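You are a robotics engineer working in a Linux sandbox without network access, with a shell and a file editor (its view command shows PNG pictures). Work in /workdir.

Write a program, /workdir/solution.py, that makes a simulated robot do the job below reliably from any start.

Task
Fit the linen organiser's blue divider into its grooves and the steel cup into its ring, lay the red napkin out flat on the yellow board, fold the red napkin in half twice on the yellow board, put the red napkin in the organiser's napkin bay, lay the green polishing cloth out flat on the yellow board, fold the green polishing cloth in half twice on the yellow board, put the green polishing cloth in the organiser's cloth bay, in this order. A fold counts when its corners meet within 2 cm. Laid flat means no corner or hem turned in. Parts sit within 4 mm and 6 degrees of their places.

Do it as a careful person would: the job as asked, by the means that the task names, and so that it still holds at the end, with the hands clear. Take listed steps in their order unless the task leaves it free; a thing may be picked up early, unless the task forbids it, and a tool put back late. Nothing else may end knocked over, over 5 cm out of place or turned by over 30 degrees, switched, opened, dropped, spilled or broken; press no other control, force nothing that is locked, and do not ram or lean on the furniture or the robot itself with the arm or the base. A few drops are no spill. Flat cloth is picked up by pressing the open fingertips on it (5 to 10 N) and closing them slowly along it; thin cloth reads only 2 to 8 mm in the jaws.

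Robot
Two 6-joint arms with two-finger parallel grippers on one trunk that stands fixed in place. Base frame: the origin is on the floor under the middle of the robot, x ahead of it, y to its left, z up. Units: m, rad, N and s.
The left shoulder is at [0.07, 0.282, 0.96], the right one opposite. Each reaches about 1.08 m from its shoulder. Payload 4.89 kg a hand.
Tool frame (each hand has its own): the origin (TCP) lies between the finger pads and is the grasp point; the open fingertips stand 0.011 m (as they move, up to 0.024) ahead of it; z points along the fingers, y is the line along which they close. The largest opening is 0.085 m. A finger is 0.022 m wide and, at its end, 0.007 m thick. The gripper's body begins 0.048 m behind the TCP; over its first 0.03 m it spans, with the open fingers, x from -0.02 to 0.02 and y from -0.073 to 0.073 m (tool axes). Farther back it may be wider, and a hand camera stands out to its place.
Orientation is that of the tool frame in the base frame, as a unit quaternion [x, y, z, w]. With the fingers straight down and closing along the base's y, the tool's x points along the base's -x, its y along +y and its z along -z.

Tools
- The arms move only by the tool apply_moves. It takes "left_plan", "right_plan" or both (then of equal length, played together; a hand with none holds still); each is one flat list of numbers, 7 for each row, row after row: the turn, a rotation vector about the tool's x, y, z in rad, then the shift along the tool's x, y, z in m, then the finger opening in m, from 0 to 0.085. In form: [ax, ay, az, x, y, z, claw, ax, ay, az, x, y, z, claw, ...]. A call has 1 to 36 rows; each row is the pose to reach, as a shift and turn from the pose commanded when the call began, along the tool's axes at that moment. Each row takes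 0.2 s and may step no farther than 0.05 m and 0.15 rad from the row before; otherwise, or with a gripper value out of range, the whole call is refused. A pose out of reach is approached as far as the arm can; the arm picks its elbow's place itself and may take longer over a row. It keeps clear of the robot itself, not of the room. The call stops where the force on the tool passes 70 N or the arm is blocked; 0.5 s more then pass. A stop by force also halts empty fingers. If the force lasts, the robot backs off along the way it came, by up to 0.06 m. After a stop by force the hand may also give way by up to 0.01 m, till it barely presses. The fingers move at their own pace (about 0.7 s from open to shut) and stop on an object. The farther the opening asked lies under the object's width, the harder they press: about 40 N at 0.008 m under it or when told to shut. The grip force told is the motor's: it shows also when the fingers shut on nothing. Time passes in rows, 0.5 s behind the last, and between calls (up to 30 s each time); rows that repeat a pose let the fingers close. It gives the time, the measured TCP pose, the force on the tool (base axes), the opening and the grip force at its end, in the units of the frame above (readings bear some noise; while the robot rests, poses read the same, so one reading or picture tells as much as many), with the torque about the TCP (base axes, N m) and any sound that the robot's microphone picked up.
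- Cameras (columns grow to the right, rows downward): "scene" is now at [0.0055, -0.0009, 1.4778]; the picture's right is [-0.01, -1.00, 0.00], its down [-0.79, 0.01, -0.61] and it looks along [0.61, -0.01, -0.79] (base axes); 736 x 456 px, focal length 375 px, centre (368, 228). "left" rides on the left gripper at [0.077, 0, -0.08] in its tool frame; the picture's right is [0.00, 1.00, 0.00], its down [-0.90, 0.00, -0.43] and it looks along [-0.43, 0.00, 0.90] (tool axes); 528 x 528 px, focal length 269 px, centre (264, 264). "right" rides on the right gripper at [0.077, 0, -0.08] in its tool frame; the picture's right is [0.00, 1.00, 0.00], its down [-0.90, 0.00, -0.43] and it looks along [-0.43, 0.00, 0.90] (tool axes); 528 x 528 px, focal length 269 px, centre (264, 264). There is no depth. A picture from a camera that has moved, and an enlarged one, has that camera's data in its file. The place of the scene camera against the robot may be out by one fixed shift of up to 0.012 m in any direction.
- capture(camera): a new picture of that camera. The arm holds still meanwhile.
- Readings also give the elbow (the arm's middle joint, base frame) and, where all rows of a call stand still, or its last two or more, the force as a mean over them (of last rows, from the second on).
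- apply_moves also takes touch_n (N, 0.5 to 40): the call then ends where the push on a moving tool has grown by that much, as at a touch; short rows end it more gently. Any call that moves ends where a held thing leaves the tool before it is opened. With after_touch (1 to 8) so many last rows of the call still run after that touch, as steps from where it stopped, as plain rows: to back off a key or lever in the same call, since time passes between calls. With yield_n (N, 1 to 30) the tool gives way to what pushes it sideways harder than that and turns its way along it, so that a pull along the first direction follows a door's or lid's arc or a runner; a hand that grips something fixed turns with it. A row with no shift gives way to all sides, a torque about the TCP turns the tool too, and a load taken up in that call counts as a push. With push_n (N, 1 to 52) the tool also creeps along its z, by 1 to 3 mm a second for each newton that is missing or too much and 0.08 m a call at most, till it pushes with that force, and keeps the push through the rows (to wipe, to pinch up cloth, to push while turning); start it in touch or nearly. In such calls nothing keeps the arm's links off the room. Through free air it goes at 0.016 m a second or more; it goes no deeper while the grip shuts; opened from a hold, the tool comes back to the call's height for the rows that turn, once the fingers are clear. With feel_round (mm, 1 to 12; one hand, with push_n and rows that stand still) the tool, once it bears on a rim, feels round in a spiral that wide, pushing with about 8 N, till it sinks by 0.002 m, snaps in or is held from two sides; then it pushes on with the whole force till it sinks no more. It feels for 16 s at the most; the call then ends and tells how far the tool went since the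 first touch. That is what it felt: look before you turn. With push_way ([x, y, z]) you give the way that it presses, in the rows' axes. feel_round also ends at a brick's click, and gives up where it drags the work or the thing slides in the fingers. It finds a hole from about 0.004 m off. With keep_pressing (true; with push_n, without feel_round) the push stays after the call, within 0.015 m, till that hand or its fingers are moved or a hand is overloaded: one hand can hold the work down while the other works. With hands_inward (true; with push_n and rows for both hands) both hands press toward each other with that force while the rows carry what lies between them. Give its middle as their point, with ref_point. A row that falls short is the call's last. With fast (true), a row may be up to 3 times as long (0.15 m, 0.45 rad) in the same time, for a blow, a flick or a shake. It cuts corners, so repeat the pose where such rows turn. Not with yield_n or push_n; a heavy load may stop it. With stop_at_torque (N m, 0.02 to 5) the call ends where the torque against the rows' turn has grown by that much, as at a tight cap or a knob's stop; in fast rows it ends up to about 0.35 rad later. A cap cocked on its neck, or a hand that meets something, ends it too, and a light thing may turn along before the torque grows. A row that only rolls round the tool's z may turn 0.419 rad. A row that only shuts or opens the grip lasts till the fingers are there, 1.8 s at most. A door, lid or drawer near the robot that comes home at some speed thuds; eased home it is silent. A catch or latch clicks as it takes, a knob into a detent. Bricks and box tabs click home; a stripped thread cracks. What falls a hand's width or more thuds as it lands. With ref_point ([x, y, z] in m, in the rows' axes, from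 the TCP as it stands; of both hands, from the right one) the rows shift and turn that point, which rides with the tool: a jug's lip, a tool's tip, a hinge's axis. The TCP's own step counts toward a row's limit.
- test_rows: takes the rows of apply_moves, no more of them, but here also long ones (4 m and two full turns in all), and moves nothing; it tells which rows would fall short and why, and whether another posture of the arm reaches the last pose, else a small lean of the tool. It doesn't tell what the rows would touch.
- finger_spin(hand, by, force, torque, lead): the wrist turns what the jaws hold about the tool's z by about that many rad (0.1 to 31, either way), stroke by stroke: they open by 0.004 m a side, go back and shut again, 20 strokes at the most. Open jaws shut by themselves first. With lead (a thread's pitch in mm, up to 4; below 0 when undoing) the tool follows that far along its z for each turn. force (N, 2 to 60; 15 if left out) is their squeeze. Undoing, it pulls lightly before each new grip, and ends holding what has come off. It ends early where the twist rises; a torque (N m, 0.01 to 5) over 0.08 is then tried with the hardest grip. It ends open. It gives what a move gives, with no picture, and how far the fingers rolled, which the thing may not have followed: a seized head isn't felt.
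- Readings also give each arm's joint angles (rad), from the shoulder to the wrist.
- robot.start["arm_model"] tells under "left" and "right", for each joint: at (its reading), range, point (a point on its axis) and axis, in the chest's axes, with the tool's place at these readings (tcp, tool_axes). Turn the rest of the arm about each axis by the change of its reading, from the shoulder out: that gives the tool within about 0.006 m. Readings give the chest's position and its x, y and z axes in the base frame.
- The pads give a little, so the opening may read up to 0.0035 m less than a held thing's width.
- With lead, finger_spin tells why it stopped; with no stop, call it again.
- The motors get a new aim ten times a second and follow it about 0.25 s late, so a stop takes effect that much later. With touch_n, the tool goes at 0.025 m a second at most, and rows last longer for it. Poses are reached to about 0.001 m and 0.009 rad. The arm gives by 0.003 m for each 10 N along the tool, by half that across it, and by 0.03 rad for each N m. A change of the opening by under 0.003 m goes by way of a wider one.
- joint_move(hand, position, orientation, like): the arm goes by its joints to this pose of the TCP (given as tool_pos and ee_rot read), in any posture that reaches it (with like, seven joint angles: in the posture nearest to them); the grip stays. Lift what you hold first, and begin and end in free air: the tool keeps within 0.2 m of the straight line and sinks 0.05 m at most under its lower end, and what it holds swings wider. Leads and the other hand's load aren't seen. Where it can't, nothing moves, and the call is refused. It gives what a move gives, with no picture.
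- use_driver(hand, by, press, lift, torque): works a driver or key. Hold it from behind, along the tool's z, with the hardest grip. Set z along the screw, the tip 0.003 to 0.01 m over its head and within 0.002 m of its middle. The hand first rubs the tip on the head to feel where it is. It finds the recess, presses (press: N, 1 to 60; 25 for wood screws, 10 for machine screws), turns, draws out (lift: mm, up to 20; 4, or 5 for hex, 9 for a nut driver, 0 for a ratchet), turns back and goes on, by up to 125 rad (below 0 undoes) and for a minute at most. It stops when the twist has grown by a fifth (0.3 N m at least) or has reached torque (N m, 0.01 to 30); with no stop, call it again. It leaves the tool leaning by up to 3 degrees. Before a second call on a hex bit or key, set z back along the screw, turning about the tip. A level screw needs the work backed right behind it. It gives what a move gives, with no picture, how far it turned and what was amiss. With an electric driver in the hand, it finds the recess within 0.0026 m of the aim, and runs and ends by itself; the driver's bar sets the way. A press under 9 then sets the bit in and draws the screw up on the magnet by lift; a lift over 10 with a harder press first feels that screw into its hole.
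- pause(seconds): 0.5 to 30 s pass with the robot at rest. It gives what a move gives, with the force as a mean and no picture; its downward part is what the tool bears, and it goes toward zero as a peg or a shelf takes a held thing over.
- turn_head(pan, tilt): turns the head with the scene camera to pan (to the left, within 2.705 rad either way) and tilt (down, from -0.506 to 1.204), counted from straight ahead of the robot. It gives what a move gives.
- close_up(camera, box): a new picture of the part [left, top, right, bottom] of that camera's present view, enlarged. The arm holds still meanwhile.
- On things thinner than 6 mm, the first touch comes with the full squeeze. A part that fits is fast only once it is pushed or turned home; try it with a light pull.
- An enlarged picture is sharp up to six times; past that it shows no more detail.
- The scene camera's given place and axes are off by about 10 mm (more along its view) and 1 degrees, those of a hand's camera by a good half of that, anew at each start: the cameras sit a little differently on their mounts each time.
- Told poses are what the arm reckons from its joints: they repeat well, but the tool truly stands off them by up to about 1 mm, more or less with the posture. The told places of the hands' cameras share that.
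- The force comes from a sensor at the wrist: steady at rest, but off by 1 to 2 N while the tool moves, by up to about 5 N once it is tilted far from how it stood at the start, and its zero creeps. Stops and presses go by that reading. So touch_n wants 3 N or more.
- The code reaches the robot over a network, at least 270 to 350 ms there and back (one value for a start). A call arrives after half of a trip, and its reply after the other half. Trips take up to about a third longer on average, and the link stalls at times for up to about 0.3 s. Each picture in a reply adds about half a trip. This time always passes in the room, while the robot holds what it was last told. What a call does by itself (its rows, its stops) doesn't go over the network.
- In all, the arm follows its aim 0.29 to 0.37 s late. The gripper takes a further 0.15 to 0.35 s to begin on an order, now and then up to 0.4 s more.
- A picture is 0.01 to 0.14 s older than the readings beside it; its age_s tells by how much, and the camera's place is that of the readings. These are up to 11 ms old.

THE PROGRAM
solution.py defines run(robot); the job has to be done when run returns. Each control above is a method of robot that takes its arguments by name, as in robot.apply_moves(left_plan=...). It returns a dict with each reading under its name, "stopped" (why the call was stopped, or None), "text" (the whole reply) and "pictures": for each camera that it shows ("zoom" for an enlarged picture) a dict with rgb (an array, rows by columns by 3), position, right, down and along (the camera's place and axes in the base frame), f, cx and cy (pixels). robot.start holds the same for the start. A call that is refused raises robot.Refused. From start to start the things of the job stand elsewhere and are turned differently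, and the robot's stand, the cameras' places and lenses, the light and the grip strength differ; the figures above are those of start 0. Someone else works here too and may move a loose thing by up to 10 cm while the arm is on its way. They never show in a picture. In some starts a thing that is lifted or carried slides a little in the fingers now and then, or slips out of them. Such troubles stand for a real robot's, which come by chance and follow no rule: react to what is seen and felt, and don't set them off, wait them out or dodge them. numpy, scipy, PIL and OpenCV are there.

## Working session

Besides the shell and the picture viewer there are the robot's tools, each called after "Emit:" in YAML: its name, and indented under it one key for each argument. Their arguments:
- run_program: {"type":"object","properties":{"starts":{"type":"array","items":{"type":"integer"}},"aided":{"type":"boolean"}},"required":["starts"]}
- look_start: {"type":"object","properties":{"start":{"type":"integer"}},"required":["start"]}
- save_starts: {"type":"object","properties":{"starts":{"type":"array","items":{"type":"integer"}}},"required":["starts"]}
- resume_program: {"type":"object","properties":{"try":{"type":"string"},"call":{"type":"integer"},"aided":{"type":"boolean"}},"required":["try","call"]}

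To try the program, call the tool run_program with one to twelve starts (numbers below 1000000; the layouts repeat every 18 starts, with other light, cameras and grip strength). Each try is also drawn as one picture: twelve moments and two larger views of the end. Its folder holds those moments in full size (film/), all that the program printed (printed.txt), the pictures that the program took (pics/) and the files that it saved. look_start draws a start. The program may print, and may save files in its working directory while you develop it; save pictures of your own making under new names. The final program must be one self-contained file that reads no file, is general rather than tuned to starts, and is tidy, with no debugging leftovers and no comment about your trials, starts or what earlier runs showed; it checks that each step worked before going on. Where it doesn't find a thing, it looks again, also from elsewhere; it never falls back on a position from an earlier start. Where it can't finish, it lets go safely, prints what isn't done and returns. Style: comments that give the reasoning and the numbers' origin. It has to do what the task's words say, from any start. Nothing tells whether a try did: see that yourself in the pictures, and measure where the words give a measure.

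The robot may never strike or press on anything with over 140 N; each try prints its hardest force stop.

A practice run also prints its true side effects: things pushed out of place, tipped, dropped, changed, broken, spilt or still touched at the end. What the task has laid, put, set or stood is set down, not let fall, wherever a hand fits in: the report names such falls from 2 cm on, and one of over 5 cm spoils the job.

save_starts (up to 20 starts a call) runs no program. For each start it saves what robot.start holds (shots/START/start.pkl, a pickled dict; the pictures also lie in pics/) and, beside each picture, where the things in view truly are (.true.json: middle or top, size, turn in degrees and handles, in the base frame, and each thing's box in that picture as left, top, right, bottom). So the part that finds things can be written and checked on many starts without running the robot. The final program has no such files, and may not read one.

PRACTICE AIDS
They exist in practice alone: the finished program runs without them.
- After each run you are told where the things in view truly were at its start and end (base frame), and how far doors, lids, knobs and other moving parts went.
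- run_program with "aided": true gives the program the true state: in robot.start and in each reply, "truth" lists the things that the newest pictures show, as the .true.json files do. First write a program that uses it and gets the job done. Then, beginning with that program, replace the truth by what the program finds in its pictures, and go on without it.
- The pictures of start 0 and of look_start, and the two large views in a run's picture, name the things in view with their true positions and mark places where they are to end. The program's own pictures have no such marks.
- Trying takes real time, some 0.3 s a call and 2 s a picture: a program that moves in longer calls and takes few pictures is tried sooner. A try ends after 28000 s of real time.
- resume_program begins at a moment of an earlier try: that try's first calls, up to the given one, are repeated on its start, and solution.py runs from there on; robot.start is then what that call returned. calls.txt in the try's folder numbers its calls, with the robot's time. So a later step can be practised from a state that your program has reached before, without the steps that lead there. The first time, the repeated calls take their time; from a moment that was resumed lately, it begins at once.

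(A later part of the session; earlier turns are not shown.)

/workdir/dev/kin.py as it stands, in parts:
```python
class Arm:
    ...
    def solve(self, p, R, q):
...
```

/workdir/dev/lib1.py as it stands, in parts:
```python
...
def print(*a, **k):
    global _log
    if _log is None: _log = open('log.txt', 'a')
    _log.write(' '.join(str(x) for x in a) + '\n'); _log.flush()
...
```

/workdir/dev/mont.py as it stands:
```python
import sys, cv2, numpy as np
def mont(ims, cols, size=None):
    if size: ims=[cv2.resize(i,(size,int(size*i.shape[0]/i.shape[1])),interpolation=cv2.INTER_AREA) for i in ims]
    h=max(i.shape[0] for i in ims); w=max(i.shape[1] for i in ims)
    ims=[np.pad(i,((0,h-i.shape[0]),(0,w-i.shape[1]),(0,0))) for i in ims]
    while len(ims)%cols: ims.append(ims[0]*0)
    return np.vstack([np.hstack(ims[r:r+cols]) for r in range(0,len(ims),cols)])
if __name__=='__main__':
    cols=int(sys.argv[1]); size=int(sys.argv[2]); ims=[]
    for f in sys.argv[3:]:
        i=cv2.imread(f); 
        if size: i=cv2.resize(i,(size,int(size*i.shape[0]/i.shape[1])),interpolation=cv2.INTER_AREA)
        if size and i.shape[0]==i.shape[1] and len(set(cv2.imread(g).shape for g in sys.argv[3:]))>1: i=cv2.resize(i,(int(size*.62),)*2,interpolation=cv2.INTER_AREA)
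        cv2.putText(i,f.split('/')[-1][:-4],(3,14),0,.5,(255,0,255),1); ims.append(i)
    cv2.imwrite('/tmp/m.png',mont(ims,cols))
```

View /tmp/m.png

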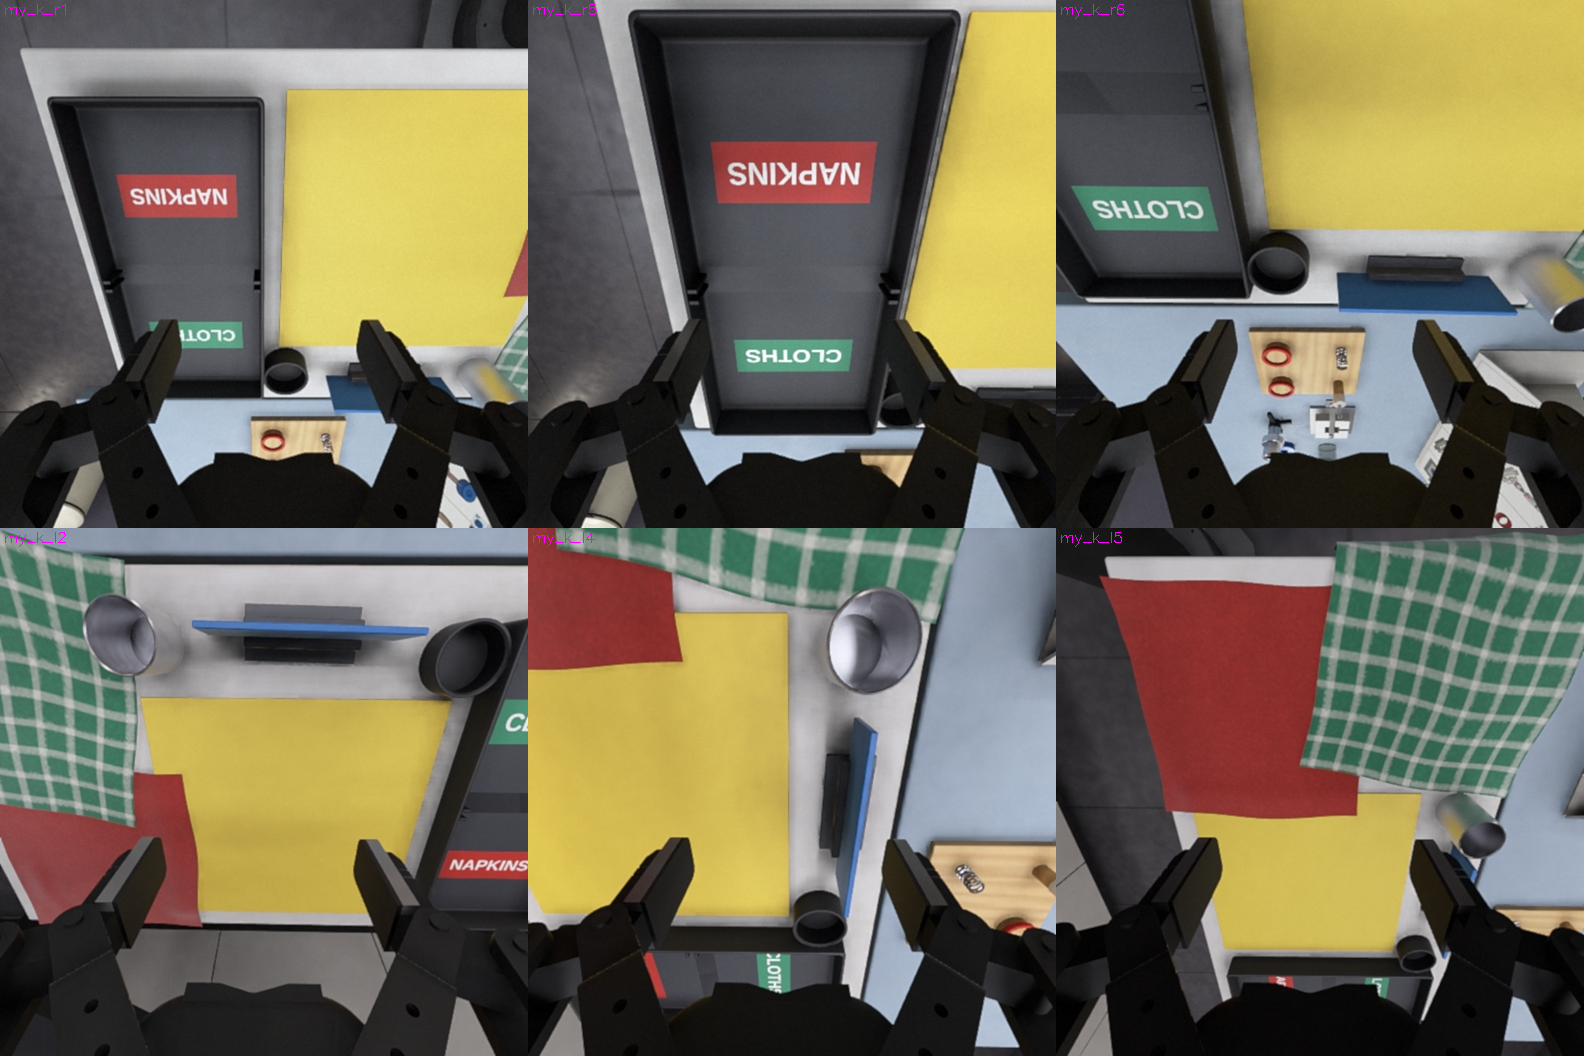

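```bash
cd /workdir; cat > /tmp/t.py <<'E'
import json,glob,numpy as np
for s in range(18):
    T={}
    for f in sorted(glob.glob(f'shots/{s}/**/*.true.json',recursive=True)):
        j=json.load(open(f))
        for t in (j if isinstance(j,list) else j.get('things',j.get('truth',[]))): T[t['name']]=t
    if s==0: print(list(T)); print(f, json.dumps(j)[:600])
    b=T['yellow board']; o=np.array(b['top'][:2]); a=np.radians(b['yaw']); Q=np.array([[np.cos(a),-np.sin(a)],[np.sin(a),np.cos(a)]])
    L=lambda t:((np.array((t.get('centre') or t['top'])[:2])-o)@Q*1000).round().astype(int).tolist()
    print(s,o,b['yaw'],b['top'][2],*[f"{n[-10:]} {L(T[n])} {T[n]['yaw']}" for n in ['linen organiser',"organiser's napkin bay","organiser's cloth bay",'divider','divider rest','straw cup'] if n in T])
E
python3 /tmp/t.py; cat runs/021_start4/printed.txt | head -40
```

```text
['divider', 'straw cup', 'red napkin', 'yellow board', "organiser's napkin bay", 'green polishing cloth', "organiser's cloth bay", 'measure leaflet', 'linen organiser', 'divider rest']
shots/0/pics/000_scene.true.json {"time_s": 0.0, "things": [{"name": "divider", "centre": [0.856, 0.049, 0.773], "size": [0.165, 0.005, 0.055], "yaw": -47.0, "tilt": 0, "foot_top_z": [0.746, 0.801], "box": [318, 115, 363, 157]}, {"name": "straw cup", "centre": [0.77, 0.16, 0.775], "size": [0.05, 0.05, 0.07], "yaw": 129.0, "tilt": 0, "foot_top_z": [0.74, 0.81], "box": [289, 141, 311, 172]}, {"name": "red napkin", "centre": [0.476, 0.061, 0.739], "corners": [[0.448, -0.091, 0.698], [0.644, 0.02, 0.747], [0.512, 0.231, 0.741], [0.304, 0.094, 0.717]], "top_z": 0.747, "own_corners": [[0.304, 0.094, 0.717], [0.448, -0.091, 0.698], 
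0 [ 0.721 -0.081] -45.0 0.744  organiser [230, 37] -45.0 napkin bay [260, -49] -45.0  cloth bay [260, 124] -45.0 divider [4, 187] -47.0 vider rest [4, 187] -47.0 straw cup [-136, 205] 129.0
1 [ 0.721 -0.01 ] -45.0 0.744  organiser [231, 37] -45.0 napkin bay [260, -49] -45.0  cloth bay [260, 124] -45.0 divider [11, 197] -43.0 straw cup [-125, 193] 140.0
2 [ 0.686 -0.045] -45.0 0.744  organiser [231, 37] -45.0 napkin bay [260, -50] -45.0  cloth bay [260, 124] -45.0 divider [13, 193] -40.0 straw cup [-115, 199] 142.0
3 [ 0.651 -0.01 ] -45.0 0.744  organiser [231, 37] -45.0 napkin bay [260, -50] -45.0  cloth bay [260, 124] -45.0 divider [9, 196] -44.0 vider rest [9, 196] -44.0 straw cup [-145, 192] 147.0
4 [ 0.651 -0.081] -45.0 0.744 napkin bay [260, -50] -45.0  cloth bay [260, 124] -45.0 divider [1, 201] -46.0 vider rest [1, 201] -46.0 straw cup [-129, 194] 146.0
5 [ 0.686 -0.187] -45.0 0.744 napkin bay [260, -50] -45.0  cloth bay [260, 124] -45.0 divider [13, 195] -44.0 straw cup [-98, 247] -61.0
6 [0.651 0.061] -45.0 0.744  organiser [231, 37] -45.0 napkin bay [260, -50] -45.0  cloth bay [260, 124] -45.0 divider [8, 202] -44.0 vider rest [8, 202] -44.0 straw cup [-117, 197] 127.0
7 [ 0.686 -0.187] -45.0 0.744  organiser [231, 37] -45.0 napkin bay [260, -50] -45.0  cloth bay [260, 124] -45.0 divider [6, 197] -42.0 vider rest [6, 197] -42.0 straw cup [-120, 194] 137.0
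8 [ 0.757 -0.045] -45.0 0.744 napkin bay [260, -50] -45.0  cloth bay [260, 124] -45.0 divider [12, 206] -51.0 straw cup [-144, 187] 136.0
9 [ 0.721 -0.01 ] -45.0 0.744  organiser [231, 37] -45.0 napkin bay [260, -49] -45.0  cloth bay [260, 124] -45.0 divider [16, 211] -49.0 straw cup [-151, 209] 134.0
10 [0.721 0.061] -45.0 0.744 napkin bay [260, -49] -45.0  cloth bay [260, 124] -45.0 divider [11, 204] -35.0 vider rest [11, 204] -35.0 straw cup [-120, 205] 131.0
11 [ 0.651 -0.151] -45.0 0.744 napkin bay [260, -51] -45.0  cloth bay [260, 124] -45.0 divider [6, 195] -44.0 vider rest [6, 195] -44.0 straw cup [-131, 209] 134.0
12 [ 0.651 -0.01 ] -45.0 0.744  organiser [231, 37] -45.0 napkin bay [260, -50] -45.0  cloth bay [260, 124] -45.0 divider [2, 202] -45.0 vider rest [2, 202] -45.0 straw cup [-102, 255] -103.0
13 [0.686 0.025] -45.0 0.744  organiser [230, 37] -45.0 napkin bay [260, -50] -45.0  cloth bay [260, 124] -45.0 divider [-3, 201] -39.0 vider rest [-3, 201] -39.0 straw cup [-129, 194] 137.0
14 [ 0.721 -0.081] -45.0 0.744 napkin bay [260, -49] -45.0  cloth bay [260, 124] -45.0 divider [8, 197] -47.0 straw cup [-161, 256] -17.0
15 [ 0.651 -0.01 ] -45.0 0.744  organiser [231, 37] -45.0 napkin bay [260, -50] -45.0  cloth bay [260, 124] -45.0 divider [2, 202] -45.0 vider rest [2, 202] -45.0 straw cup [-137, 198] 135.0
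16 [ 0.615 -0.116] -45.0 0.744  organiser [231, 37] -45.0 napkin bay [260, -49] -45.0  cloth bay [260, 124] -45.0 divider [4, 203] -43.0 vider rest [4, 203] -43.0 straw cup [-132, 192] 131.0
17 [0.651 0.061] -45.0 0.744  organiser [231, 37] -45.0 napkin bay [260, -50] -45.0  cloth bay [260, 124] -45.0 divider [10, 198] -47.0 straw cup [-117, 202] 142.0
```

View /workdir/runs/021_start4/film.png

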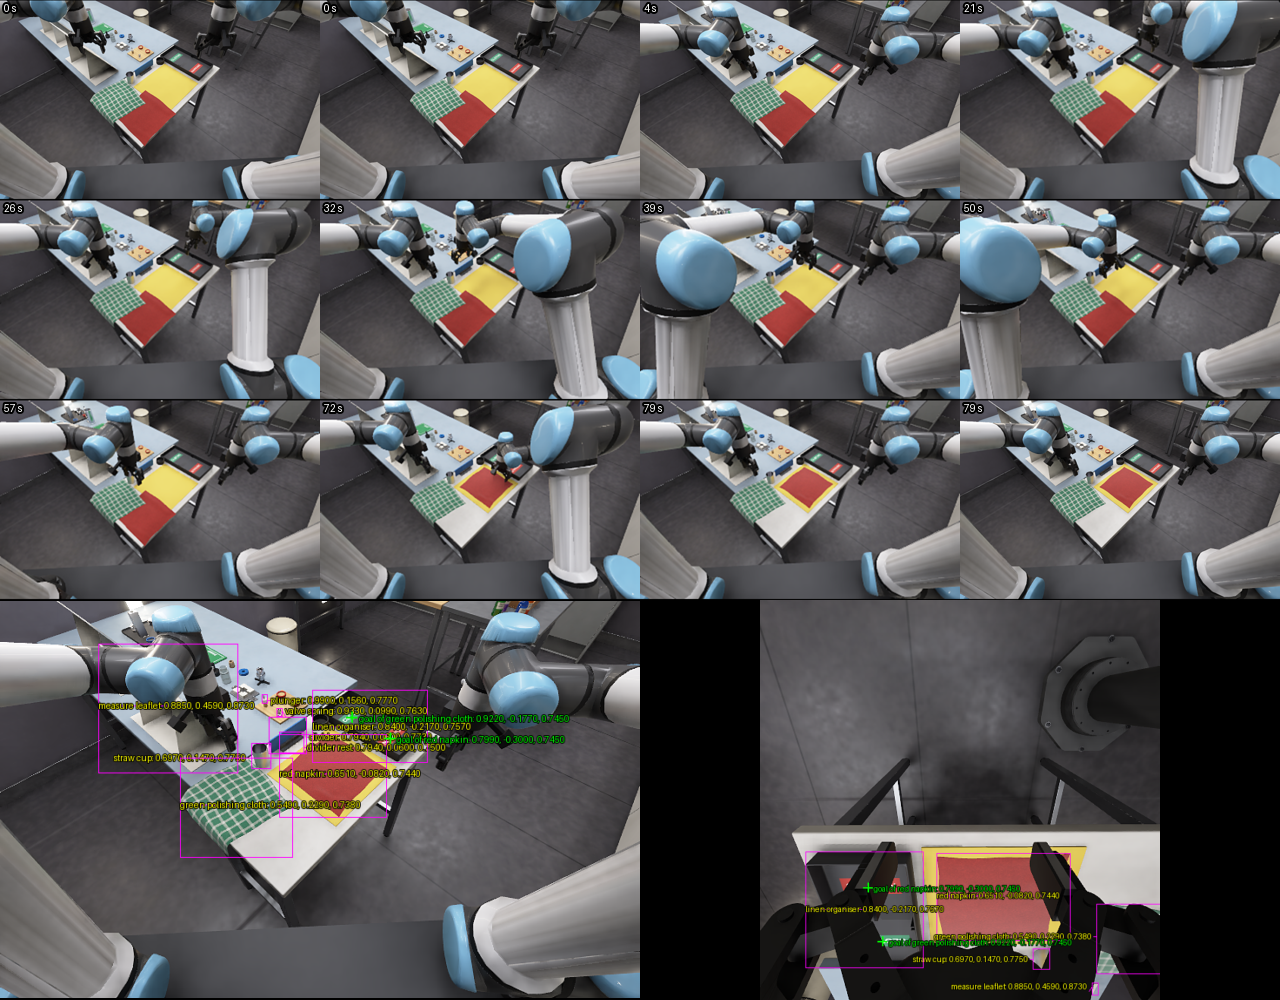

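```bash
cd /workdir; python3 - <<'E'
import cv2,numpy as np
ims=[]
for f in ['runs/021_start4/my_z_r5.png','runs/021_start4/my_z_r6.png']:
    i=cv2.imread(f); print(i.shape); ims.append((255*(i/255.)**.45).astype('uint8'))
cv2.imwrite('/tmp/m.png',np.hstack(ims))
E
```

```text
(528, 528, 3)
(528, 528, 3)
```

View /tmp/m.png

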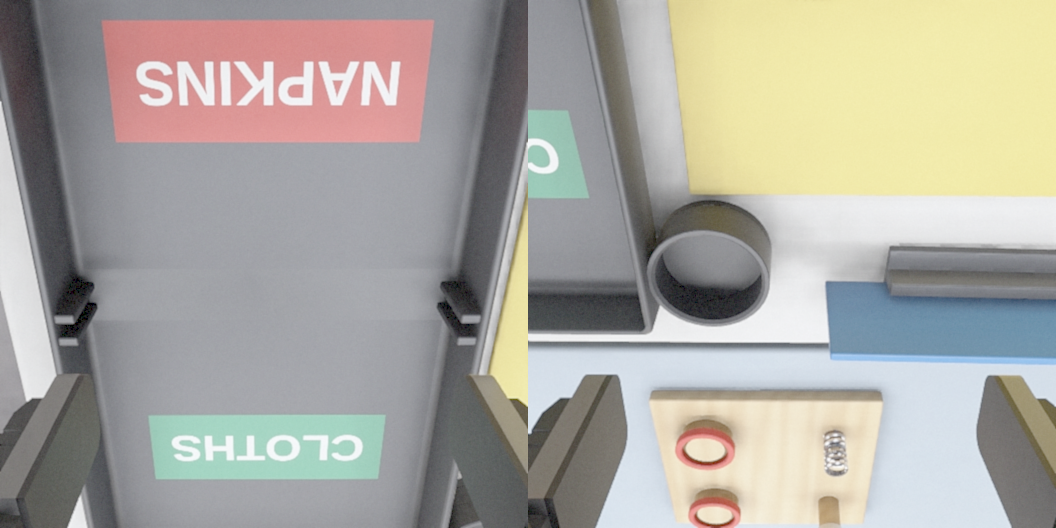

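```bash
cd /workdir; cat > dev/colours.py <<'E'
import pickle,glob,json,numpy as np,cv2
def project(pic, P):
    d = np.asarray(P, float) - pic['position']; z = d @ pic['along']
    return np.stack([pic['cx'] + pic['f'] * (d @ pic['right']) / z, pic['cy'] + pic['f'] * (d @ pic['down']) / z], -1)
rows=[]
for s in range(18):
    st=pickle.load(open(f'shots/{s}/start.pkl','rb')); T={t['name']:t for t in json.load(open(f'shots/{s}/pics/000_scene.true.json'))['things']}
    row=[]
    for cam in ['scene','left','right']:
        p=st['pictures'][cam]; 
        if cam=='scene':
            c=project(p,T['yellow board']['top']).astype(int); x=int(np.clip(c[0]-20,130,600)); y=int(np.clip(c[1],100,350)); im=p['rgb'][y-100:y+100,x-130:x+130]
        else: im=cv2.resize(p['rgb'],(200,200),interpolation=cv2.INTER_AREA)
        row.append(im)
    rows.append(np.hstack(row))
im=np.vstack([np.hstack(rows[i:i+3]) for i in range(0,18,3)]); cv2.imwrite('/tmp/m.png',im[...,::-1]); print(im.shape)
E
python3 dev/colours.py
```

```text
(1200, 1980, 3)
```

View /tmp/m.png

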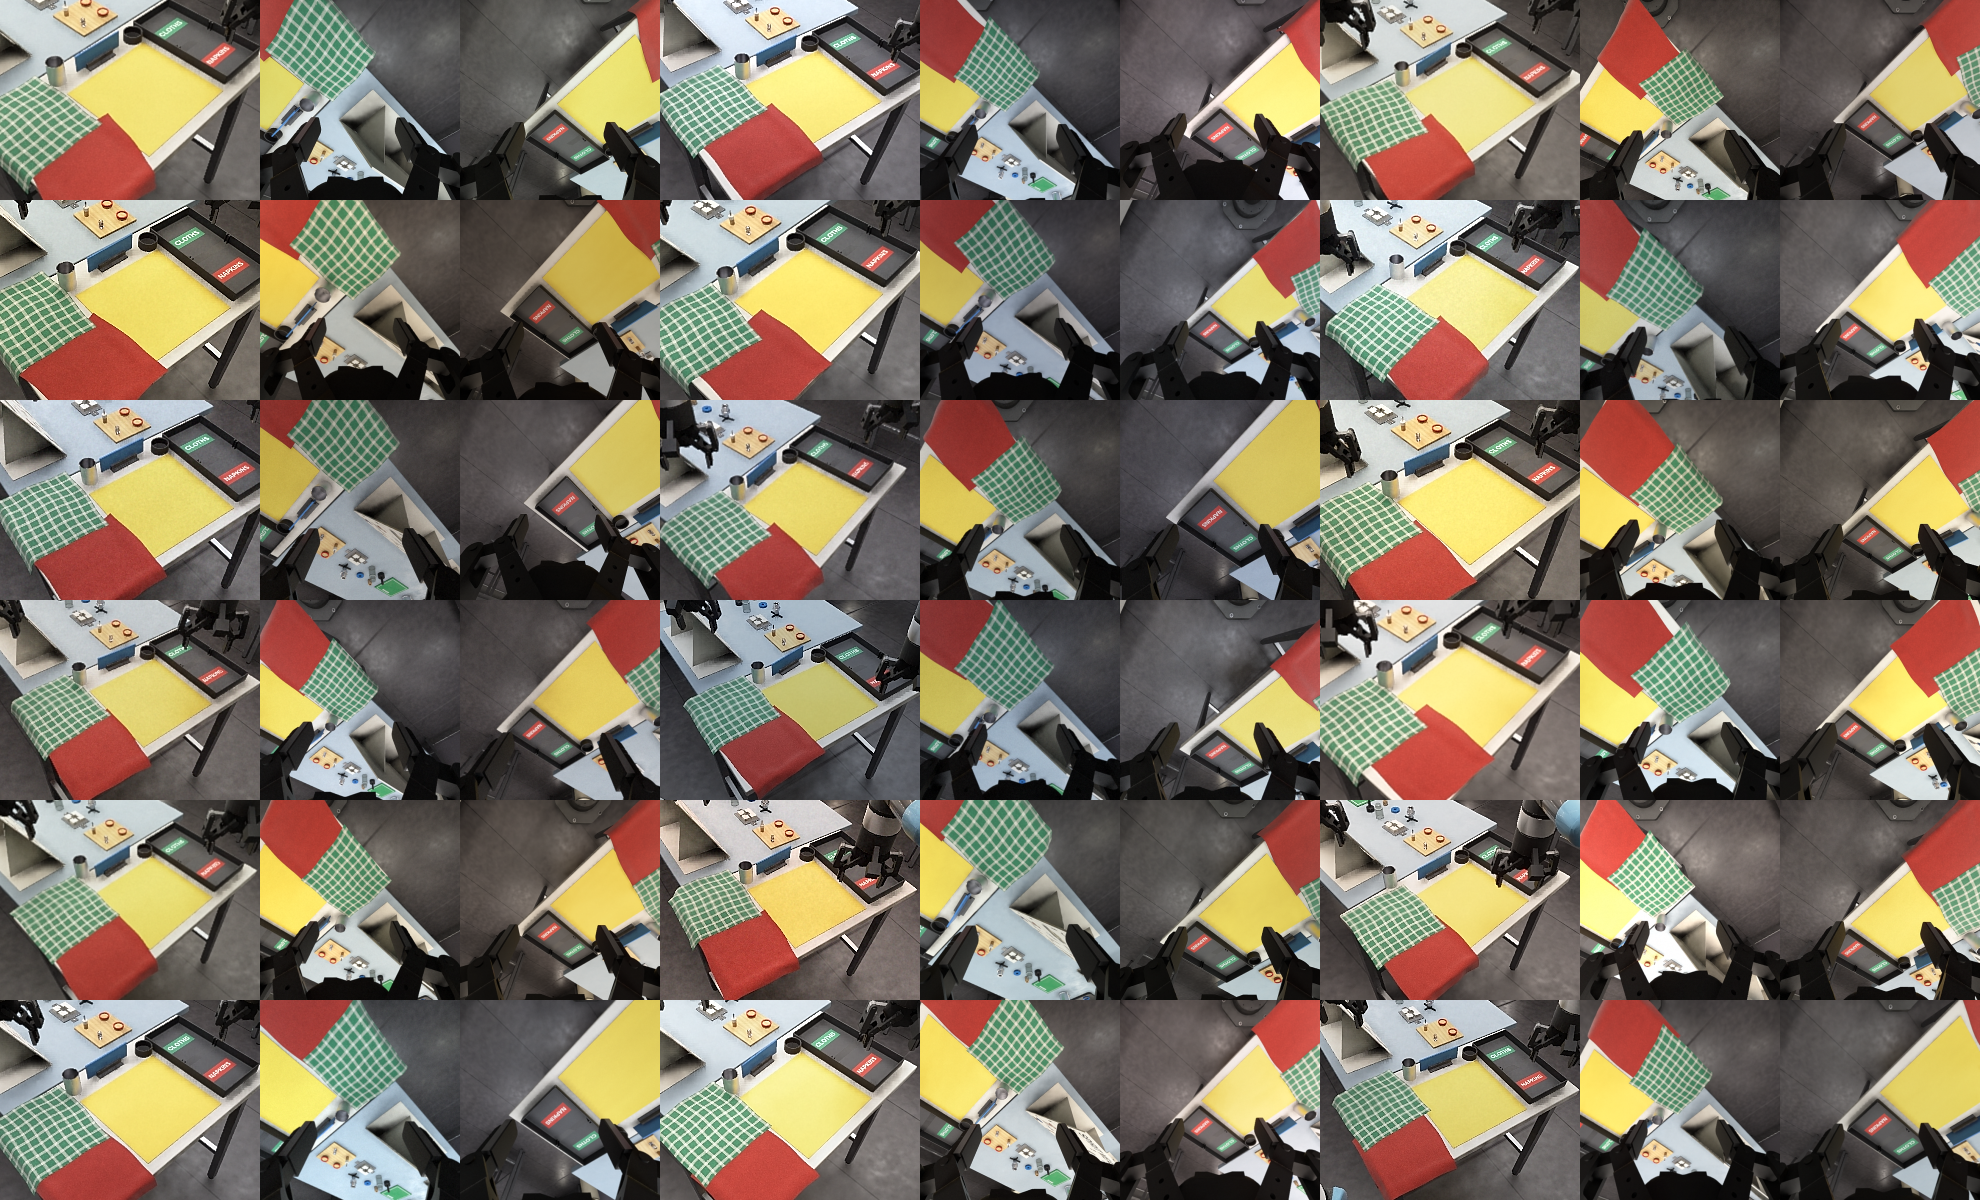

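```bash
cd /workdir; cat > dev/cal0.py <<'E'
import pickle,glob,json,numpy as np,cv2,time
from scipy.spatial.transform import Rotation as Rot
from scipy.optimize import least_squares
U,V,UP=np.eye(3)
def spin(axis,a): return Rot.from_rotvec(np.array(axis,float)*a).as_matrix()
HUES={'yellow':(38,72,.4),'red':(-20,16,.42),'green':(110,180,.2),'blue':(195,230,.45)}
def mask(rgb,c):
    h,s,v=np.moveaxis(cv2.cvtColor(cv2.GaussianBlur(rgb,(0,0),.8).astype('float32')/255,cv2.COLOR_RGB2HSV),-1,0)
    lo,hi,sat=HUES[c]
    return ((h-lo)%360<hi-lo)&(s>sat)&(v>.15)
def outline(rgb,c,least=300):
    r,g,b=np.moveaxis(cv2.GaussianBlur(rgb.astype('float32'),(0,0),.7),-1,0)
    score={'yellow':g-b,'red':r-g,'green':g-r}[c]
    m=mask(rgb,c).astype('uint8'); out=[]
    inner=cv2.erode(m,np.ones((5,5))).astype('float32')
    level=cv2.blur(score*inner,(21,21))/np.maximum(cv2.blur(inner,(21,21)),1e-3)
    s=np.where(level>5,score/np.maximum(level,5),0).astype('float32')
    big=cv2.resize(s,None,fx=4,fy=4,interpolation=cv2.INTER_LINEAR)
    for k in cv2.findContours((big>.5).astype('uint8'),cv2.RETR_EXTERNAL,cv2.CHAIN_APPROX_NONE)[0]:
        if cv2.contourArea(k)>least*16: out.append((k[::16,0]+.5)/4)
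    if not out: return np.zeros((0,2))
    p=np.vstack(out); return p[(p>3).all(1)&(p<np.array(rgb.shape[1::-1])-3).all(1)]
def frame(pic): return np.column_stack([pic['right'],pic['down'],pic['along']])
def rays(pic,px,fs=1): return np.c_[(px-[pic['cx'],pic['cy']])/pic['f']/fs,np.ones(len(px))]
def onplane(C,D,z): return C+D*((z-C[2])/D[:,2])[:,None]
def sd(P,c,h): return (np.abs(P[:,:2]-c)-h).max(1)
if __name__=='__main__':
  for run in sorted(glob.glob('runs/021_*')):
    views=[]
    for f in sorted(glob.glob(run+'/my_k_[lr]*.pkl')):
        pic,T=pickle.load(open(f,'rb')); views.append((f[-6],f[-6:-4],pic,{c:outline(pic['rgb'],c) for c in('yellow','red','green')}))
    top=np.array(T['yellow board']['top'])
    def res(x,sel=None):
        o=np.array([x[0],x[1],0]); Q=spin(UP,x[3]); z=x[2]; out=[]
        for h,n,pic,pts in views:
            k=4 if h=='l' else 11; F=frame(pic); C=(pic['position']+F@x[k:k+3]-o)@Q; R=Q.T@F@Rot.from_rotvec(x[k+3:k+6]).as_matrix()
            for c,p in pts.items():
                D=rays(pic,p,1+x[k+6])@R.T
                if c=='yellow': P=onplane(C,D,z); d=np.minimum(sd(P,0,x[18:20]),sd(onplane(C,D,z-.004),0,x[18:20]))
                else: P=onplane(C,D,z+x[26]); d=sd(P,x[20:22] if c=='red' else x[22:24],x[24:26])
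                out.append(d/np.linalg.norm(P-C,axis=1)*270)
        return out
    x0=np.r_[top,np.radians(-45),np.zeros(14),.152,.147,.26,-.05,.26,.124,.05,.02,.001]
    sig=np.r_[.02,.02,.0003,.05,[.005]*3,[.01]*3,.01,[.005]*3,[.01]*3,.01,.003,.003,[.02]*6,.003]
    x=x0.copy()
    for gate in (20,10,4,2):
        keep=np.abs(np.concatenate(res(x)))<gate
        x=least_squares(lambda x:np.r_[np.concatenate(res(x))[keep]*.5,(x-x0)/sig*.3],x,loss='cauchy',f_scale=gate/8,x_scale=sig).x
    r=np.concatenate(res(x)); np.set_printoptions(precision=1,suppress=True,linewidth=200)
    print(run,keep.sum(),len(r),'rms %.2f'%r[keep].std(),'board',(x-x0)[:4]*1000,'L',x[4:11]*1000,'R',x[11:18]*1000,'\n   ',x[18:]*1000, pic['f'])
E
time python3 dev/cal0.py
```

```text
runs/021_start10 2806 9747 rms 0.48 board [ 0.2 -0.2  2.7  1.8] L [  0.3  -5.6 -19.2  -1.1 -12.2   1.   20.7] R [ 4.5 -1.7 -2.4 -3.1 -5.8 -1.2  0.8] 
    [151.1 146.2 259.6 -52.9 259.7 127.   59.3  21.7   0.6] 269.4
runs/021_start14 2803 8792 rms 0.52 board [ 2.8 -1.3  0.   1. ] L [ -2.8  -5.1 -27.9  -4.2  -0.7   7.7  30.8] R [-3.8 -1.1  2.9  0.4  0.4 -8.2 -3.9] 
    [149.8 147.  258.2 -53.3 258.4 127.2  59.4  21.7   1.2] 269.4
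runs/021_start16 2895 8670 rms 0.55 board [  0.9   0.  -10.8  -5.8] L [ 1.4 -7.8  4.8 -6.   1.6 11.3  4.2] R [ 0.3 -3.2  1.1 -3.3  6.8  8.5 -2.9] 
    [151.6 147.8 260.3 -53.3 260.3 127.9  59.7  21.9   1.4] 269.4
runs/021_start23 2925 8802 rms 0.46 board [-0.   0.8 -6.5 -5.3] L [ 2.  -4.5  5.9 -1.2  0.6  0.9 -5.3] R [-0.5 -5.  -4.9  2.  -7.6  1.9  1.1] 
    [152.  147.1 260.6 -53.2 260.6 127.4  59.5  21.8   1.4] 269.4
runs/021_start26 3201 8514 rms 0.47 board [-0.7  0.3 -4.3 -1.1] L [ 1.5  5.9  6.   4.9 -2.8 -5.5 -7.9] R [  4.4  -9.1  16.2 -10.1  -1.4  -1.5  -3.6] 
    [152.6 147.2 261.  -53.1 261.2 127.4  59.5  21.7   1.5] 269.4
runs/021_start4 2766 8392 rms 0.38 board [ 0.6 -0.   0.  -2.3] L [ 1.4  3.7 -1.1  4.4 -4.  -7.6 -9.5] R [ -2.9  -2.9 -14.8   5.2   1.4   0.5  -1. ] 
    [150.6 146.1 259.1 -53.  259.1 126.7  59.3  21.7   1.4] 269.4
real	0m18.576s
user	0m33.062s
sys	0m1.059s
```

```bash
cd /workdir; cat > dev/cal1.py <<'E'
import sys; sys.path.insert(0,'dev')
from cal0 import *
from mont import mont
def fit(res,x0,sig,gates):
    x=x0.copy()
    for g in gates:
        r=res(x); J=np.column_stack([(res(x+e*1e-3)-r)*1e3 for e in np.diag(sig)])
        w=np.clip(1-(r/g)**2,0,1)**2/ (g/2)**2*.3
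        x=x+sig*np.linalg.solve(J.T@(J*w[:,None])+np.eye(len(x)),-J.T@(w*r)-(x-x0)/sig)
    return x
if __name__=='__main__':
  for run in sorted(glob.glob('runs/021_*')):
    views=[]
    for f in sorted(glob.glob(run+'/my_k_[lr]*.pkl')):
        pic,T=pickle.load(open(f,'rb')); views.append((f[-6],f[-6:-4],pic,{c:outline(pic['rgb'],c) for c in('yellow','red','green')}))
    top=np.array(T['yellow board']['top'])
    def res(x,sel=None):
        o=np.array([x[0],x[1],0]); Q=spin(UP,x[3]); z=x[2]; out=[]
        for h,n,pic,pts in views:
            k=4 if h=='l' else 11; F=frame(pic); C=(pic['position']+F@x[k:k+3]-o)@Q; R=Q.T@F@Rot.from_rotvec(x[k+3:k+6]).as_matrix()
            for c,p in pts.items():
                D=rays(pic,p,1+x[k+6])@R.T
                if c=='yellow': P=onplane(C,D,z); d=np.minimum(sd(P,0,x[18:20]),sd(onplane(C,D,z-.004),0,x[18:20]))
                else: P=onplane(C,D,z+x[26]); d=sd(P,x[20:22] if c=='red' else x[22:24],x[24:26])
                out.append(d/np.linalg.norm(P-C,axis=1)*270)
        return out
    x0=np.r_[top,np.radians(-45),np.zeros(14),.152,.147,.26,-.053,.26,.127,.06,.022,.001]
    sig=np.r_[.02,.02,.00003,.05,[.005]*3,[.01]*3,float(sys.argv[1]),[.005]*3,[.01]*3,float(sys.argv[1]),.003,.003,[.02]*6,.003]
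    x=fit(lambda x:np.concatenate(res(x)),x0,sig,[20,20,12,8,6,4,3,2,2,1.5,1.5])
    rr=res(x); r=np.concatenate(rr); keep=abs(r)<1.5; np.set_printoptions(precision=1,suppress=True,linewidth=200)
    print(run,keep.sum(),len(r),'rms %.2f'%r[keep].std(),'board',(x-x0)[:4]*1000,'L',x[4:11]*1000,'R',x[11:18]*1000,'\n   ',x[18:]*1000, pic['f'])
    if run.endswith(sys.argv[2]):
        ims=[]; i=0
        for h,n,pic,pts in views:
            im=pic['rgb'][...,::-1].copy()
            for c,p in pts.items():
                for q,d in zip(p,rr[i]): cv2.circle(im,tuple(q.astype(int)),2,(0,0,0) if abs(d)>4 else (0,255,0) if abs(d)<.5 else (0,0,255) if d>0 else (255,0,0),-1)
                i+=1
            ims.append(im)
        cv2.imwrite('/tmp/m.png',mont(ims,4,400))
E
time python3 dev/cal1.py 1e-5 14; python3 dev/cal1.py .02 14
```

```text
runs/021_start10 2755 9747 rms 0.44 board [ 0.1 -0.1  0.   1.4] L [  1.   -5.5 -11.3   3.8 -13.9   1.4   0. ] R [ 4.4 -2.8 -0.3 -2.9 -5.7 -0.8 -0. ] 
    [151.2 146.5 259.8 -53.  260.  127.2  59.4  21.7   0.6] 269.4
runs/021_start14 2692 8792 rms 0.41 board [ 3.  -1.4 -0.   0.9] L [ -2.   -2.3 -19.    5.3  -3.5   7.    0. ] R [-3.8 -1.4  2.1 -0.6  0.6 -8.  -0. ] 
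    [149.5 146.9 258.  -53.3 258.2 127.1  59.3  21.7   1.2] 269.4
runs/021_start16 2689 8670 rms 0.37 board [ 1.4 -1.9 -0.  -0.7] L [-1.1 -2.2 -0.3 -6.4  3.8  7.4  0. ] R [ 0.1  1.  -7.3 -4.1  7.8  4.4 -0. ] 
    [150.  146.7 258.3 -53.  258.6 127.   59.4  21.7   1. ] 269.4
runs/021_start23 2818 8802 rms 0.41 board [ 0.   0.2 -0.  -3.5] L [ 0.4 -1.5 -0.5 -2.4  3.7 -0.2 -0. ] R [-0.7 -2.2 -9.3  2.  -7.  -0.1  0. ] 
    [151.6 146.5 260.  -52.8 259.8 127.   59.3  21.7   1.4] 269.4
runs/021_start26 3186 8514 rms 0.43 board [-0.5  0.1 -0.  -0.7] L [ 0.4  6.7  1.2  0.9  0.1 -5.  -0. ] R [  4.4  -7.6  12.4 -11.5  -1.6  -1.9  -0. ] 
    [152.2 146.6 260.6 -53.  260.6 126.9  59.2  21.7   1.3] 269.4
runs/021_start4 2737 8392 rms 0.33 board [ 0.5  0.1 -0.  -2.4] L [ 1.3  2.8 -3.5  1.2 -3.5 -7.5 -0. ] R [ -2.8  -3.1 -14.9   4.9   1.3   0.6  -0. ] 
    [150.7 146.  259.2 -53.  259.1 126.7  59.3  21.7   1.3] 269.4
runs/021_start10 2757 9747 rms 0.44 board [ 0.1 -0.1  0.   1.5] L [  0.9  -5.7 -12.2   2.9 -13.7   1.4   3.3] R [ 4.4 -2.8 -0.1 -2.8 -5.7 -0.9 -1.1] 
    [151.3 146.5 259.9 -53.  260.  127.3  59.4  21.7   0.6] 269.4
runs/021_start14 2729 8792 rms 0.42 board [ 2.9 -1.4 -0.   1.2] L [ -2.3  -3.6 -22.8   0.7  -2.4   7.1  13.6] R [-3.8 -1.2  2.9  0.2  0.7 -8.3 -3.8] 
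    [149.6 147.  258.1 -53.3 258.3 127.2  59.3  21.7   1.2] 269.4
runs/021_start16 2705 8670 rms 0.39 board [ 1.3 -1.8 -0.  -0.9] L [-1.1 -2.9 -2.4 -8.9  3.9  7.4  7.8] R [ 0.1  1.1 -7.1 -3.7  7.7  4.5 -0.5] 
    [150.2 146.6 258.5 -53.  258.7 127.   59.3  21.7   1. ] 269.4
runs/021_start23 2830 8802 rms 0.41 board [ 0.1  0.1 -0.  -3.5] L [ 0.4 -1.1  0.9 -1.   3.5 -0.2 -4.7] R [ -0.7  -2.4 -10.    1.4  -7.    0.    3.1] 
    [151.5 146.5 259.9 -52.9 259.7 127.   59.3  21.7   1.4] 269.4
runs/021_start26 3177 8514 rms 0.41 board [-0.4  0.  -0.  -1. ] L [  0.2   7.3   4.2   3.4   0.5  -4.8 -10.1] R [  4.4  -7.6  12.4 -11.4  -1.6  -1.8   0.5] 
    [152.  146.5 260.4 -53.  260.4 126.9  59.2  21.7   1.3] 269.4
runs/021_start4 2738 8392 rms 0.33 board [ 0.6 -0.  -0.  -2.3] L [ 1.3  3.6 -1.1  4.  -3.9 -7.5 -9. ] R [ -2.8  -3.  -14.5   5.4   1.2   0.4  -1.9] 
    [150.6 146.1 259.1 -53.  259.1 126.7  59.3  21.7   1.3] 269.4
real	0m6.801s
user	0m10.247s
sys	0m1.016s
```

View /tmp/m.png

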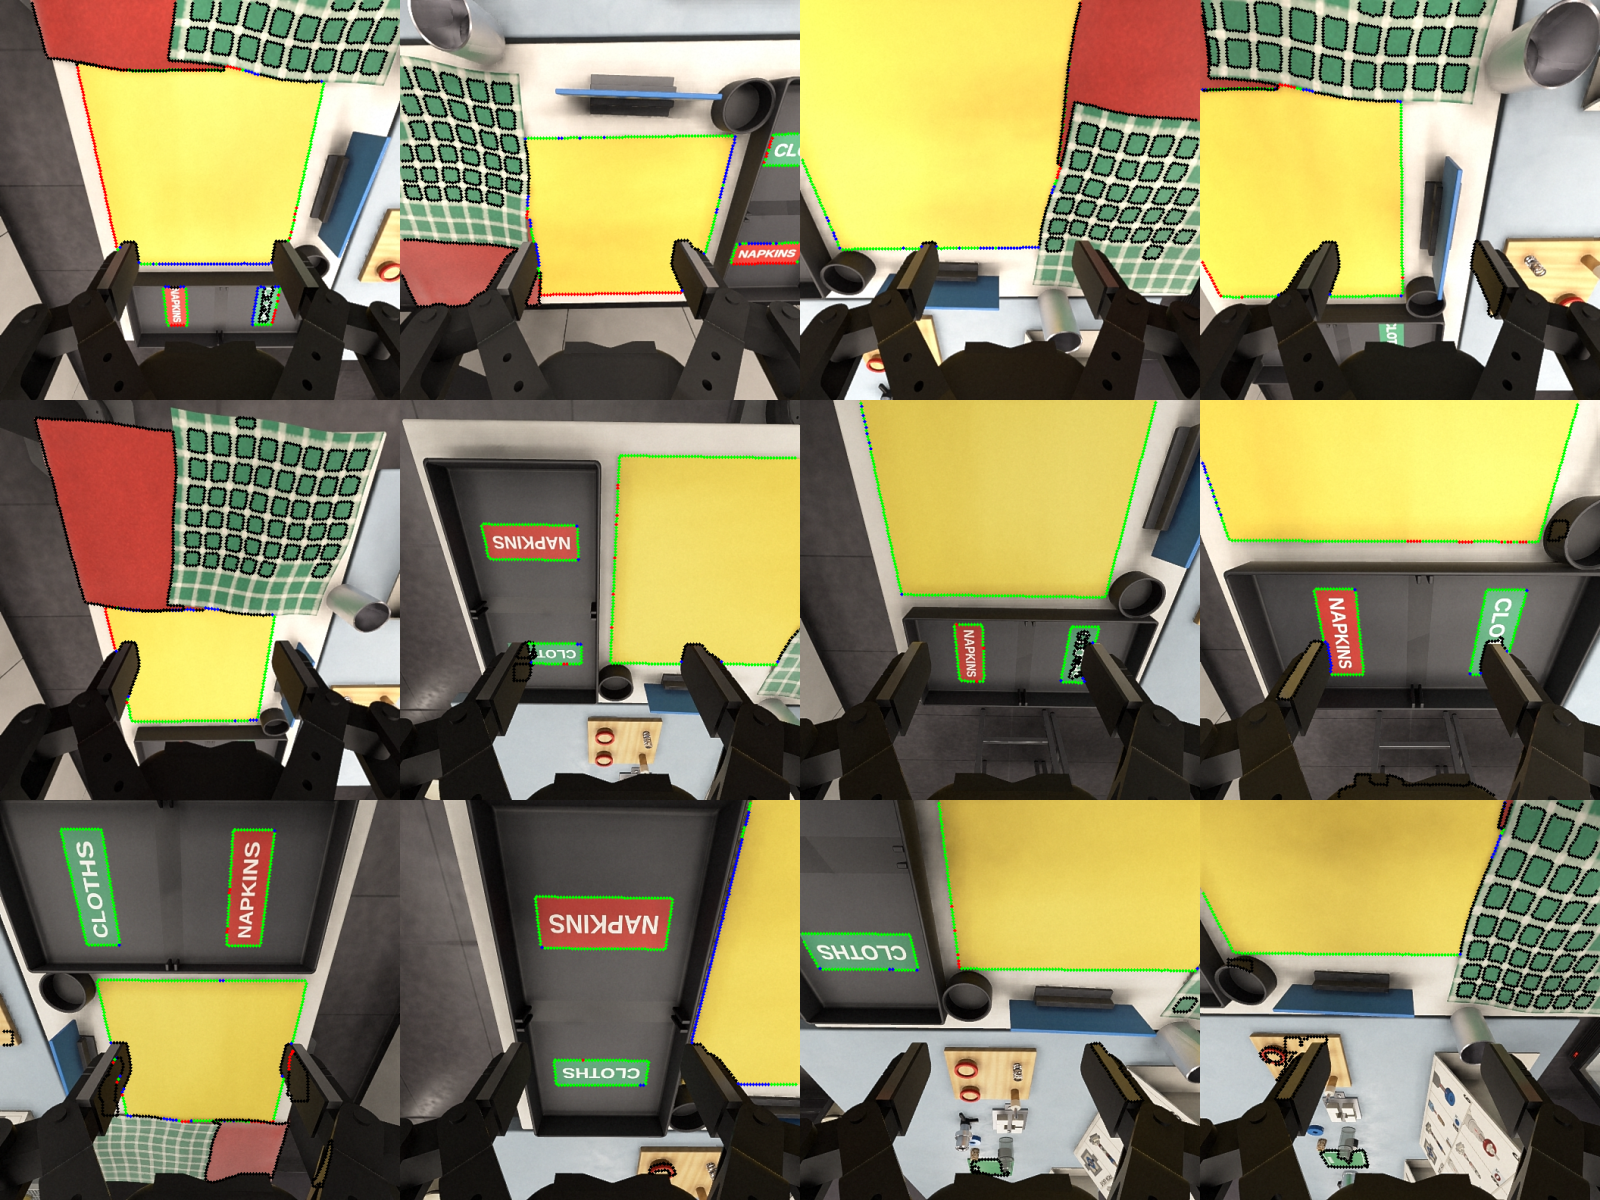

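```bash
cd /workdir; cat > dev/cal2.py <<'E'
import sys; sys.path.insert(0,'dev')
from cal1 import *
def calib(run,use=None):
    views=[]
    for f in sorted(glob.glob(run+'/my_k_[lr]*.pkl')):
        pic,T=pickle.load(open(f,'rb'))
        if use is None or f[-6:-4] in use: views.append((f[-6],f[-6:-4],pic,{c:outline(pic['rgb'],c) for c in('yellow','red','green')}))
    top=np.array(T['yellow board']['top'])
    def cam(x,h,pic):
        o=np.array([x[0],x[1],0]); Q=spin(UP,x[2]); k=3 if h=='l' else 9; F=frame(pic)
        return (pic['position']+F@x[k:k+3]-o)@Q, Q.T@F@Rot.from_rotvec(x[k+3:k+6]).as_matrix()
    def res(x):
        z=.744; out=[]
        for h,n,pic,pts in views:
            C,R=cam(x,h,pic)
            for c,p in pts.items():
                D=rays(pic,p)@R.T
                if c=='yellow':
                    P=onplane(C,D,z); d=np.minimum(sd(P,0,[.152,.147]),sd(onplane(C,D,z-.002),0,[.152,.147])); d[P[:,0]<-.09]=1; k=15
                else: P=onplane(C,D,z+.0012); d=sd(P,[.26,-.053] if c=='red' else [.26,.127],[.06,.022]); k=16
                out.append(d/np.linalg.norm(P-C,axis=1)*270-x[k+2*(h=='l')])
        return np.concatenate(out)
    x0=np.r_[top[:2],np.radians(-45),np.zeros(16)]; sig=np.r_[.02,.02,.05,([.005,.005,.01]+[.008]*3)*2,[.4]*4]
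    x=fit(res,x0,sig,[20,20,12,8,6,4,3,2,2,1.5,1.5]); r=res(x); keep=abs(r)<1.5
    np.set_printoptions(precision=1,suppress=True,linewidth=200)
    print(run,keep.sum(),'rms %.2f'%r[keep].std(),'board',(x-x0)[:3]*1000,'L',x[3:9]*1000,'R',x[9:15]*1000,x[15:])
    return lambda h,pic:cam(x,h,pic)
def rect(pic,CR,z,u0,u1,v0,v1,res):
    C,R=CR; u,v=np.meshgrid(np.arange(u0,u1,res),np.arange(v1,v0,-res)); d=(np.dstack([u,v,u*0+z])-C)@R
    return cv2.remap(pic['rgb'],(pic['cx']-.5+pic['f']*d[...,0]/d[...,2]).astype('f4'),(pic['cy']-.5+pic['f']*d[...,1]/d[...,2]).astype('f4'),cv2.INTER_CUBIC)
def grid(im,u0,u1,v0,v1,res,step=.01):
    im=np.ascontiguousarray((255*(im[...,::-1]/255.)**.5).astype('uint8'))
    for u in np.arange(np.ceil(u0/step)*step,u1,step):
        cv2.putText(im,'%d'%round(u*1000),(int((u-u0)/res)-10,12),0,.35,(0,0,255))
        for v in np.arange(np.ceil(v0/step)*step,v1,step): cv2.circle(im,(round((u-u0)/res),round((v1-v)/res)),1,(0,0,255),-1)
    for v in np.arange(np.ceil(v0/step)*step,v1,step): cv2.putText(im,'%d'%round(v*1000),(0,int((v1-v)/res)+4),0,.35,(0,0,255))
    return im
if __name__=='__main__':
    for run in sorted(glob.glob('runs/021_*')):
        cam=calib(run); calib(run,['r1','r2','r4','l1','l2','l3'])
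    ims=[]
    for run in ['runs/021_start4','runs/021_start26']:
      cam=calib(run)
      for n,z,w in [('z_r5',.775,(.16,.21,.012,.062)),('z_r5',.775,(.31,.36,.012,.062)),('k_r4',.775,(.16,.21,.012,.062)),('k_r3',.775,(.31,.36,.012,.062)),('z_r6',.768,(.1,.19,.135,.225)),('k_l2',.768,(.1,.19,.135,.225)),('k_l4',.768,(.1,.19,.135,.225)),('k_r4',.768,(.1,.19,.135,.225))]:
        pic=pickle.load(open(f'{run}/my_{n}.pkl','rb'))[0]; res=(w[1]-w[0])/380
        ims.append(grid(rect(pic,cam(n[2],pic),z,*w,res),*w,res))
    cv2.imwrite('/tmp/m.png',mont(ims,4))
E
time python3 dev/cal2.py
```

```text
runs/021_start10 2510 rms 0.36 board [0.  0.  1.9] L [  0.6  -5.4 -10.5   3.3 -13.1   1.3] R [ 4.4 -2.2 -0.7 -1.8 -5.6 -1.3] [-0.3 -0.4 -0.6 -0.1]
runs/021_start10 1388 rms 0.25 board [-0.6 -0.6  9.2] L [  0.4  -5.8  -9.9   1.1 -12.3  -2.9] R [ 3.6 -1.9 -0.5 -1.4 -2.3 -7.9] [-0.2 -0.3 -0.5 -0.1]
runs/021_start14 2375 rms 0.33 board [ 1.8  0.2 -0.4] L [ -2.2  -1.8 -19.    6.5  -3.7   7.4] R [-3.9 -0.7  2.3  1.5  0.7 -7.2] [-0.1 -0.4 -0.4 -0.1]
runs/021_start14 1344 rms 0.34 board [ 1.  -0.4  6.5] L [ -0.3  -1.4 -18.9   8.1  -7.5   3.6] R [ -4.1  -0.5   2.4   1.5   2.3 -14.1] [-0.1 -0.4  0.5 -0.1]
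runs/021_start16 2375 rms 0.27 board [ 0.3 -0.9 -0.3] L [-0.8 -1.7 -0.9 -5.8  3.   6.5] R [ 0.2  1.1 -7.5 -4.2  7.5  3.8] [-0.3 -0.3  0.1 -0.1]
runs/021_start16 1313 rms 0.34 board [ 0.9  0.3 -7.9] L [ 2.7 -2.7 -3.1 -4.5 -4.2 13.7] R [ 1.2  1.5 -7.7 -2.9  4.1 10.6] [-0.1 -0.2  0.6 -0. ]
runs/021_start23 2446 rms 0.34 board [ 0.  -0.2 -1.5] L [ 0.7 -0.9 -0.5 -1.7  2.3 -1.8] R [-0.7 -1.9 -9.5  3.1 -6.7 -1.3] [-0.4 -0.4 -0.  -0.1]
runs/021_start23 1348 rms 0.24 board [  0.9   0.9 -10.8] L [ 3.9 -1.7 -1.4 -1.5 -4.3  5.1] R [  0.2  -1.6  -9.7   4.1 -10.    7.6] [-0.2 -0.3 -0.2 -0.1]
runs/021_start26 2567 rms 0.34 board [ 0.1 -0.5 -0.4] L [ 2.   7.1 -0.3  2.  -4.3 -6.4] R [ 4.3 -7.  12.4 -9.5 -1.1 -2.3] [-0.3 -0.4  0.2 -0. ]
runs/021_start26 1442 rms 0.33 board [ 0.2 -0.2 -1.8] L [ 3.9  7.4 -0.3  3.7 -8.4 -5.6] R [ 4.4 -6.6 12.3 -8.5 -1.7 -0.9] [-0.2 -0.4  0.  -0. ]
runs/021_start4 2454 rms 0.31 board [ 0.1  0.3 -1.5] L [ 1.7  3.  -3.7  2.  -4.7 -8.2] R [ -2.9  -2.3 -15.3   6.9   1.7  -0.4] [-0.6 -0.3 -0.5 -0.1]
runs/021_start4 1334 rms 0.30 board [ 0.4  0.4 -4.5] L [ 2.2  3.3 -3.9  3.1 -5.8 -6.1] R [ -2.1  -3.1 -15.4   5.1  -0.7   2. ] [-0.6 -0.3 -0.7 -0.1]
runs/021_start4 2454 rms 0.31 board [ 0.1  0.3 -1.5] L [ 1.7  3.  -3.7  2.  -4.7 -8.2] R [ -2.9  -2.3 -15.3   6.9   1.7  -0.4] [-0.6 -0.3 -0.5 -0.1]
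runs/021_start26 2567 rms 0.34 board [ 0.1 -0.5 -0.4] L [ 2.   7.1 -0.3  2.  -4.3 -6.4] R [ 4.3 -7.  12.4 -9.5 -1.1 -2.3] [-0.3 -0.4  0.2 -0. ]
real	0m11.075s
user	0m15.349s
sys	0m2.596s
```

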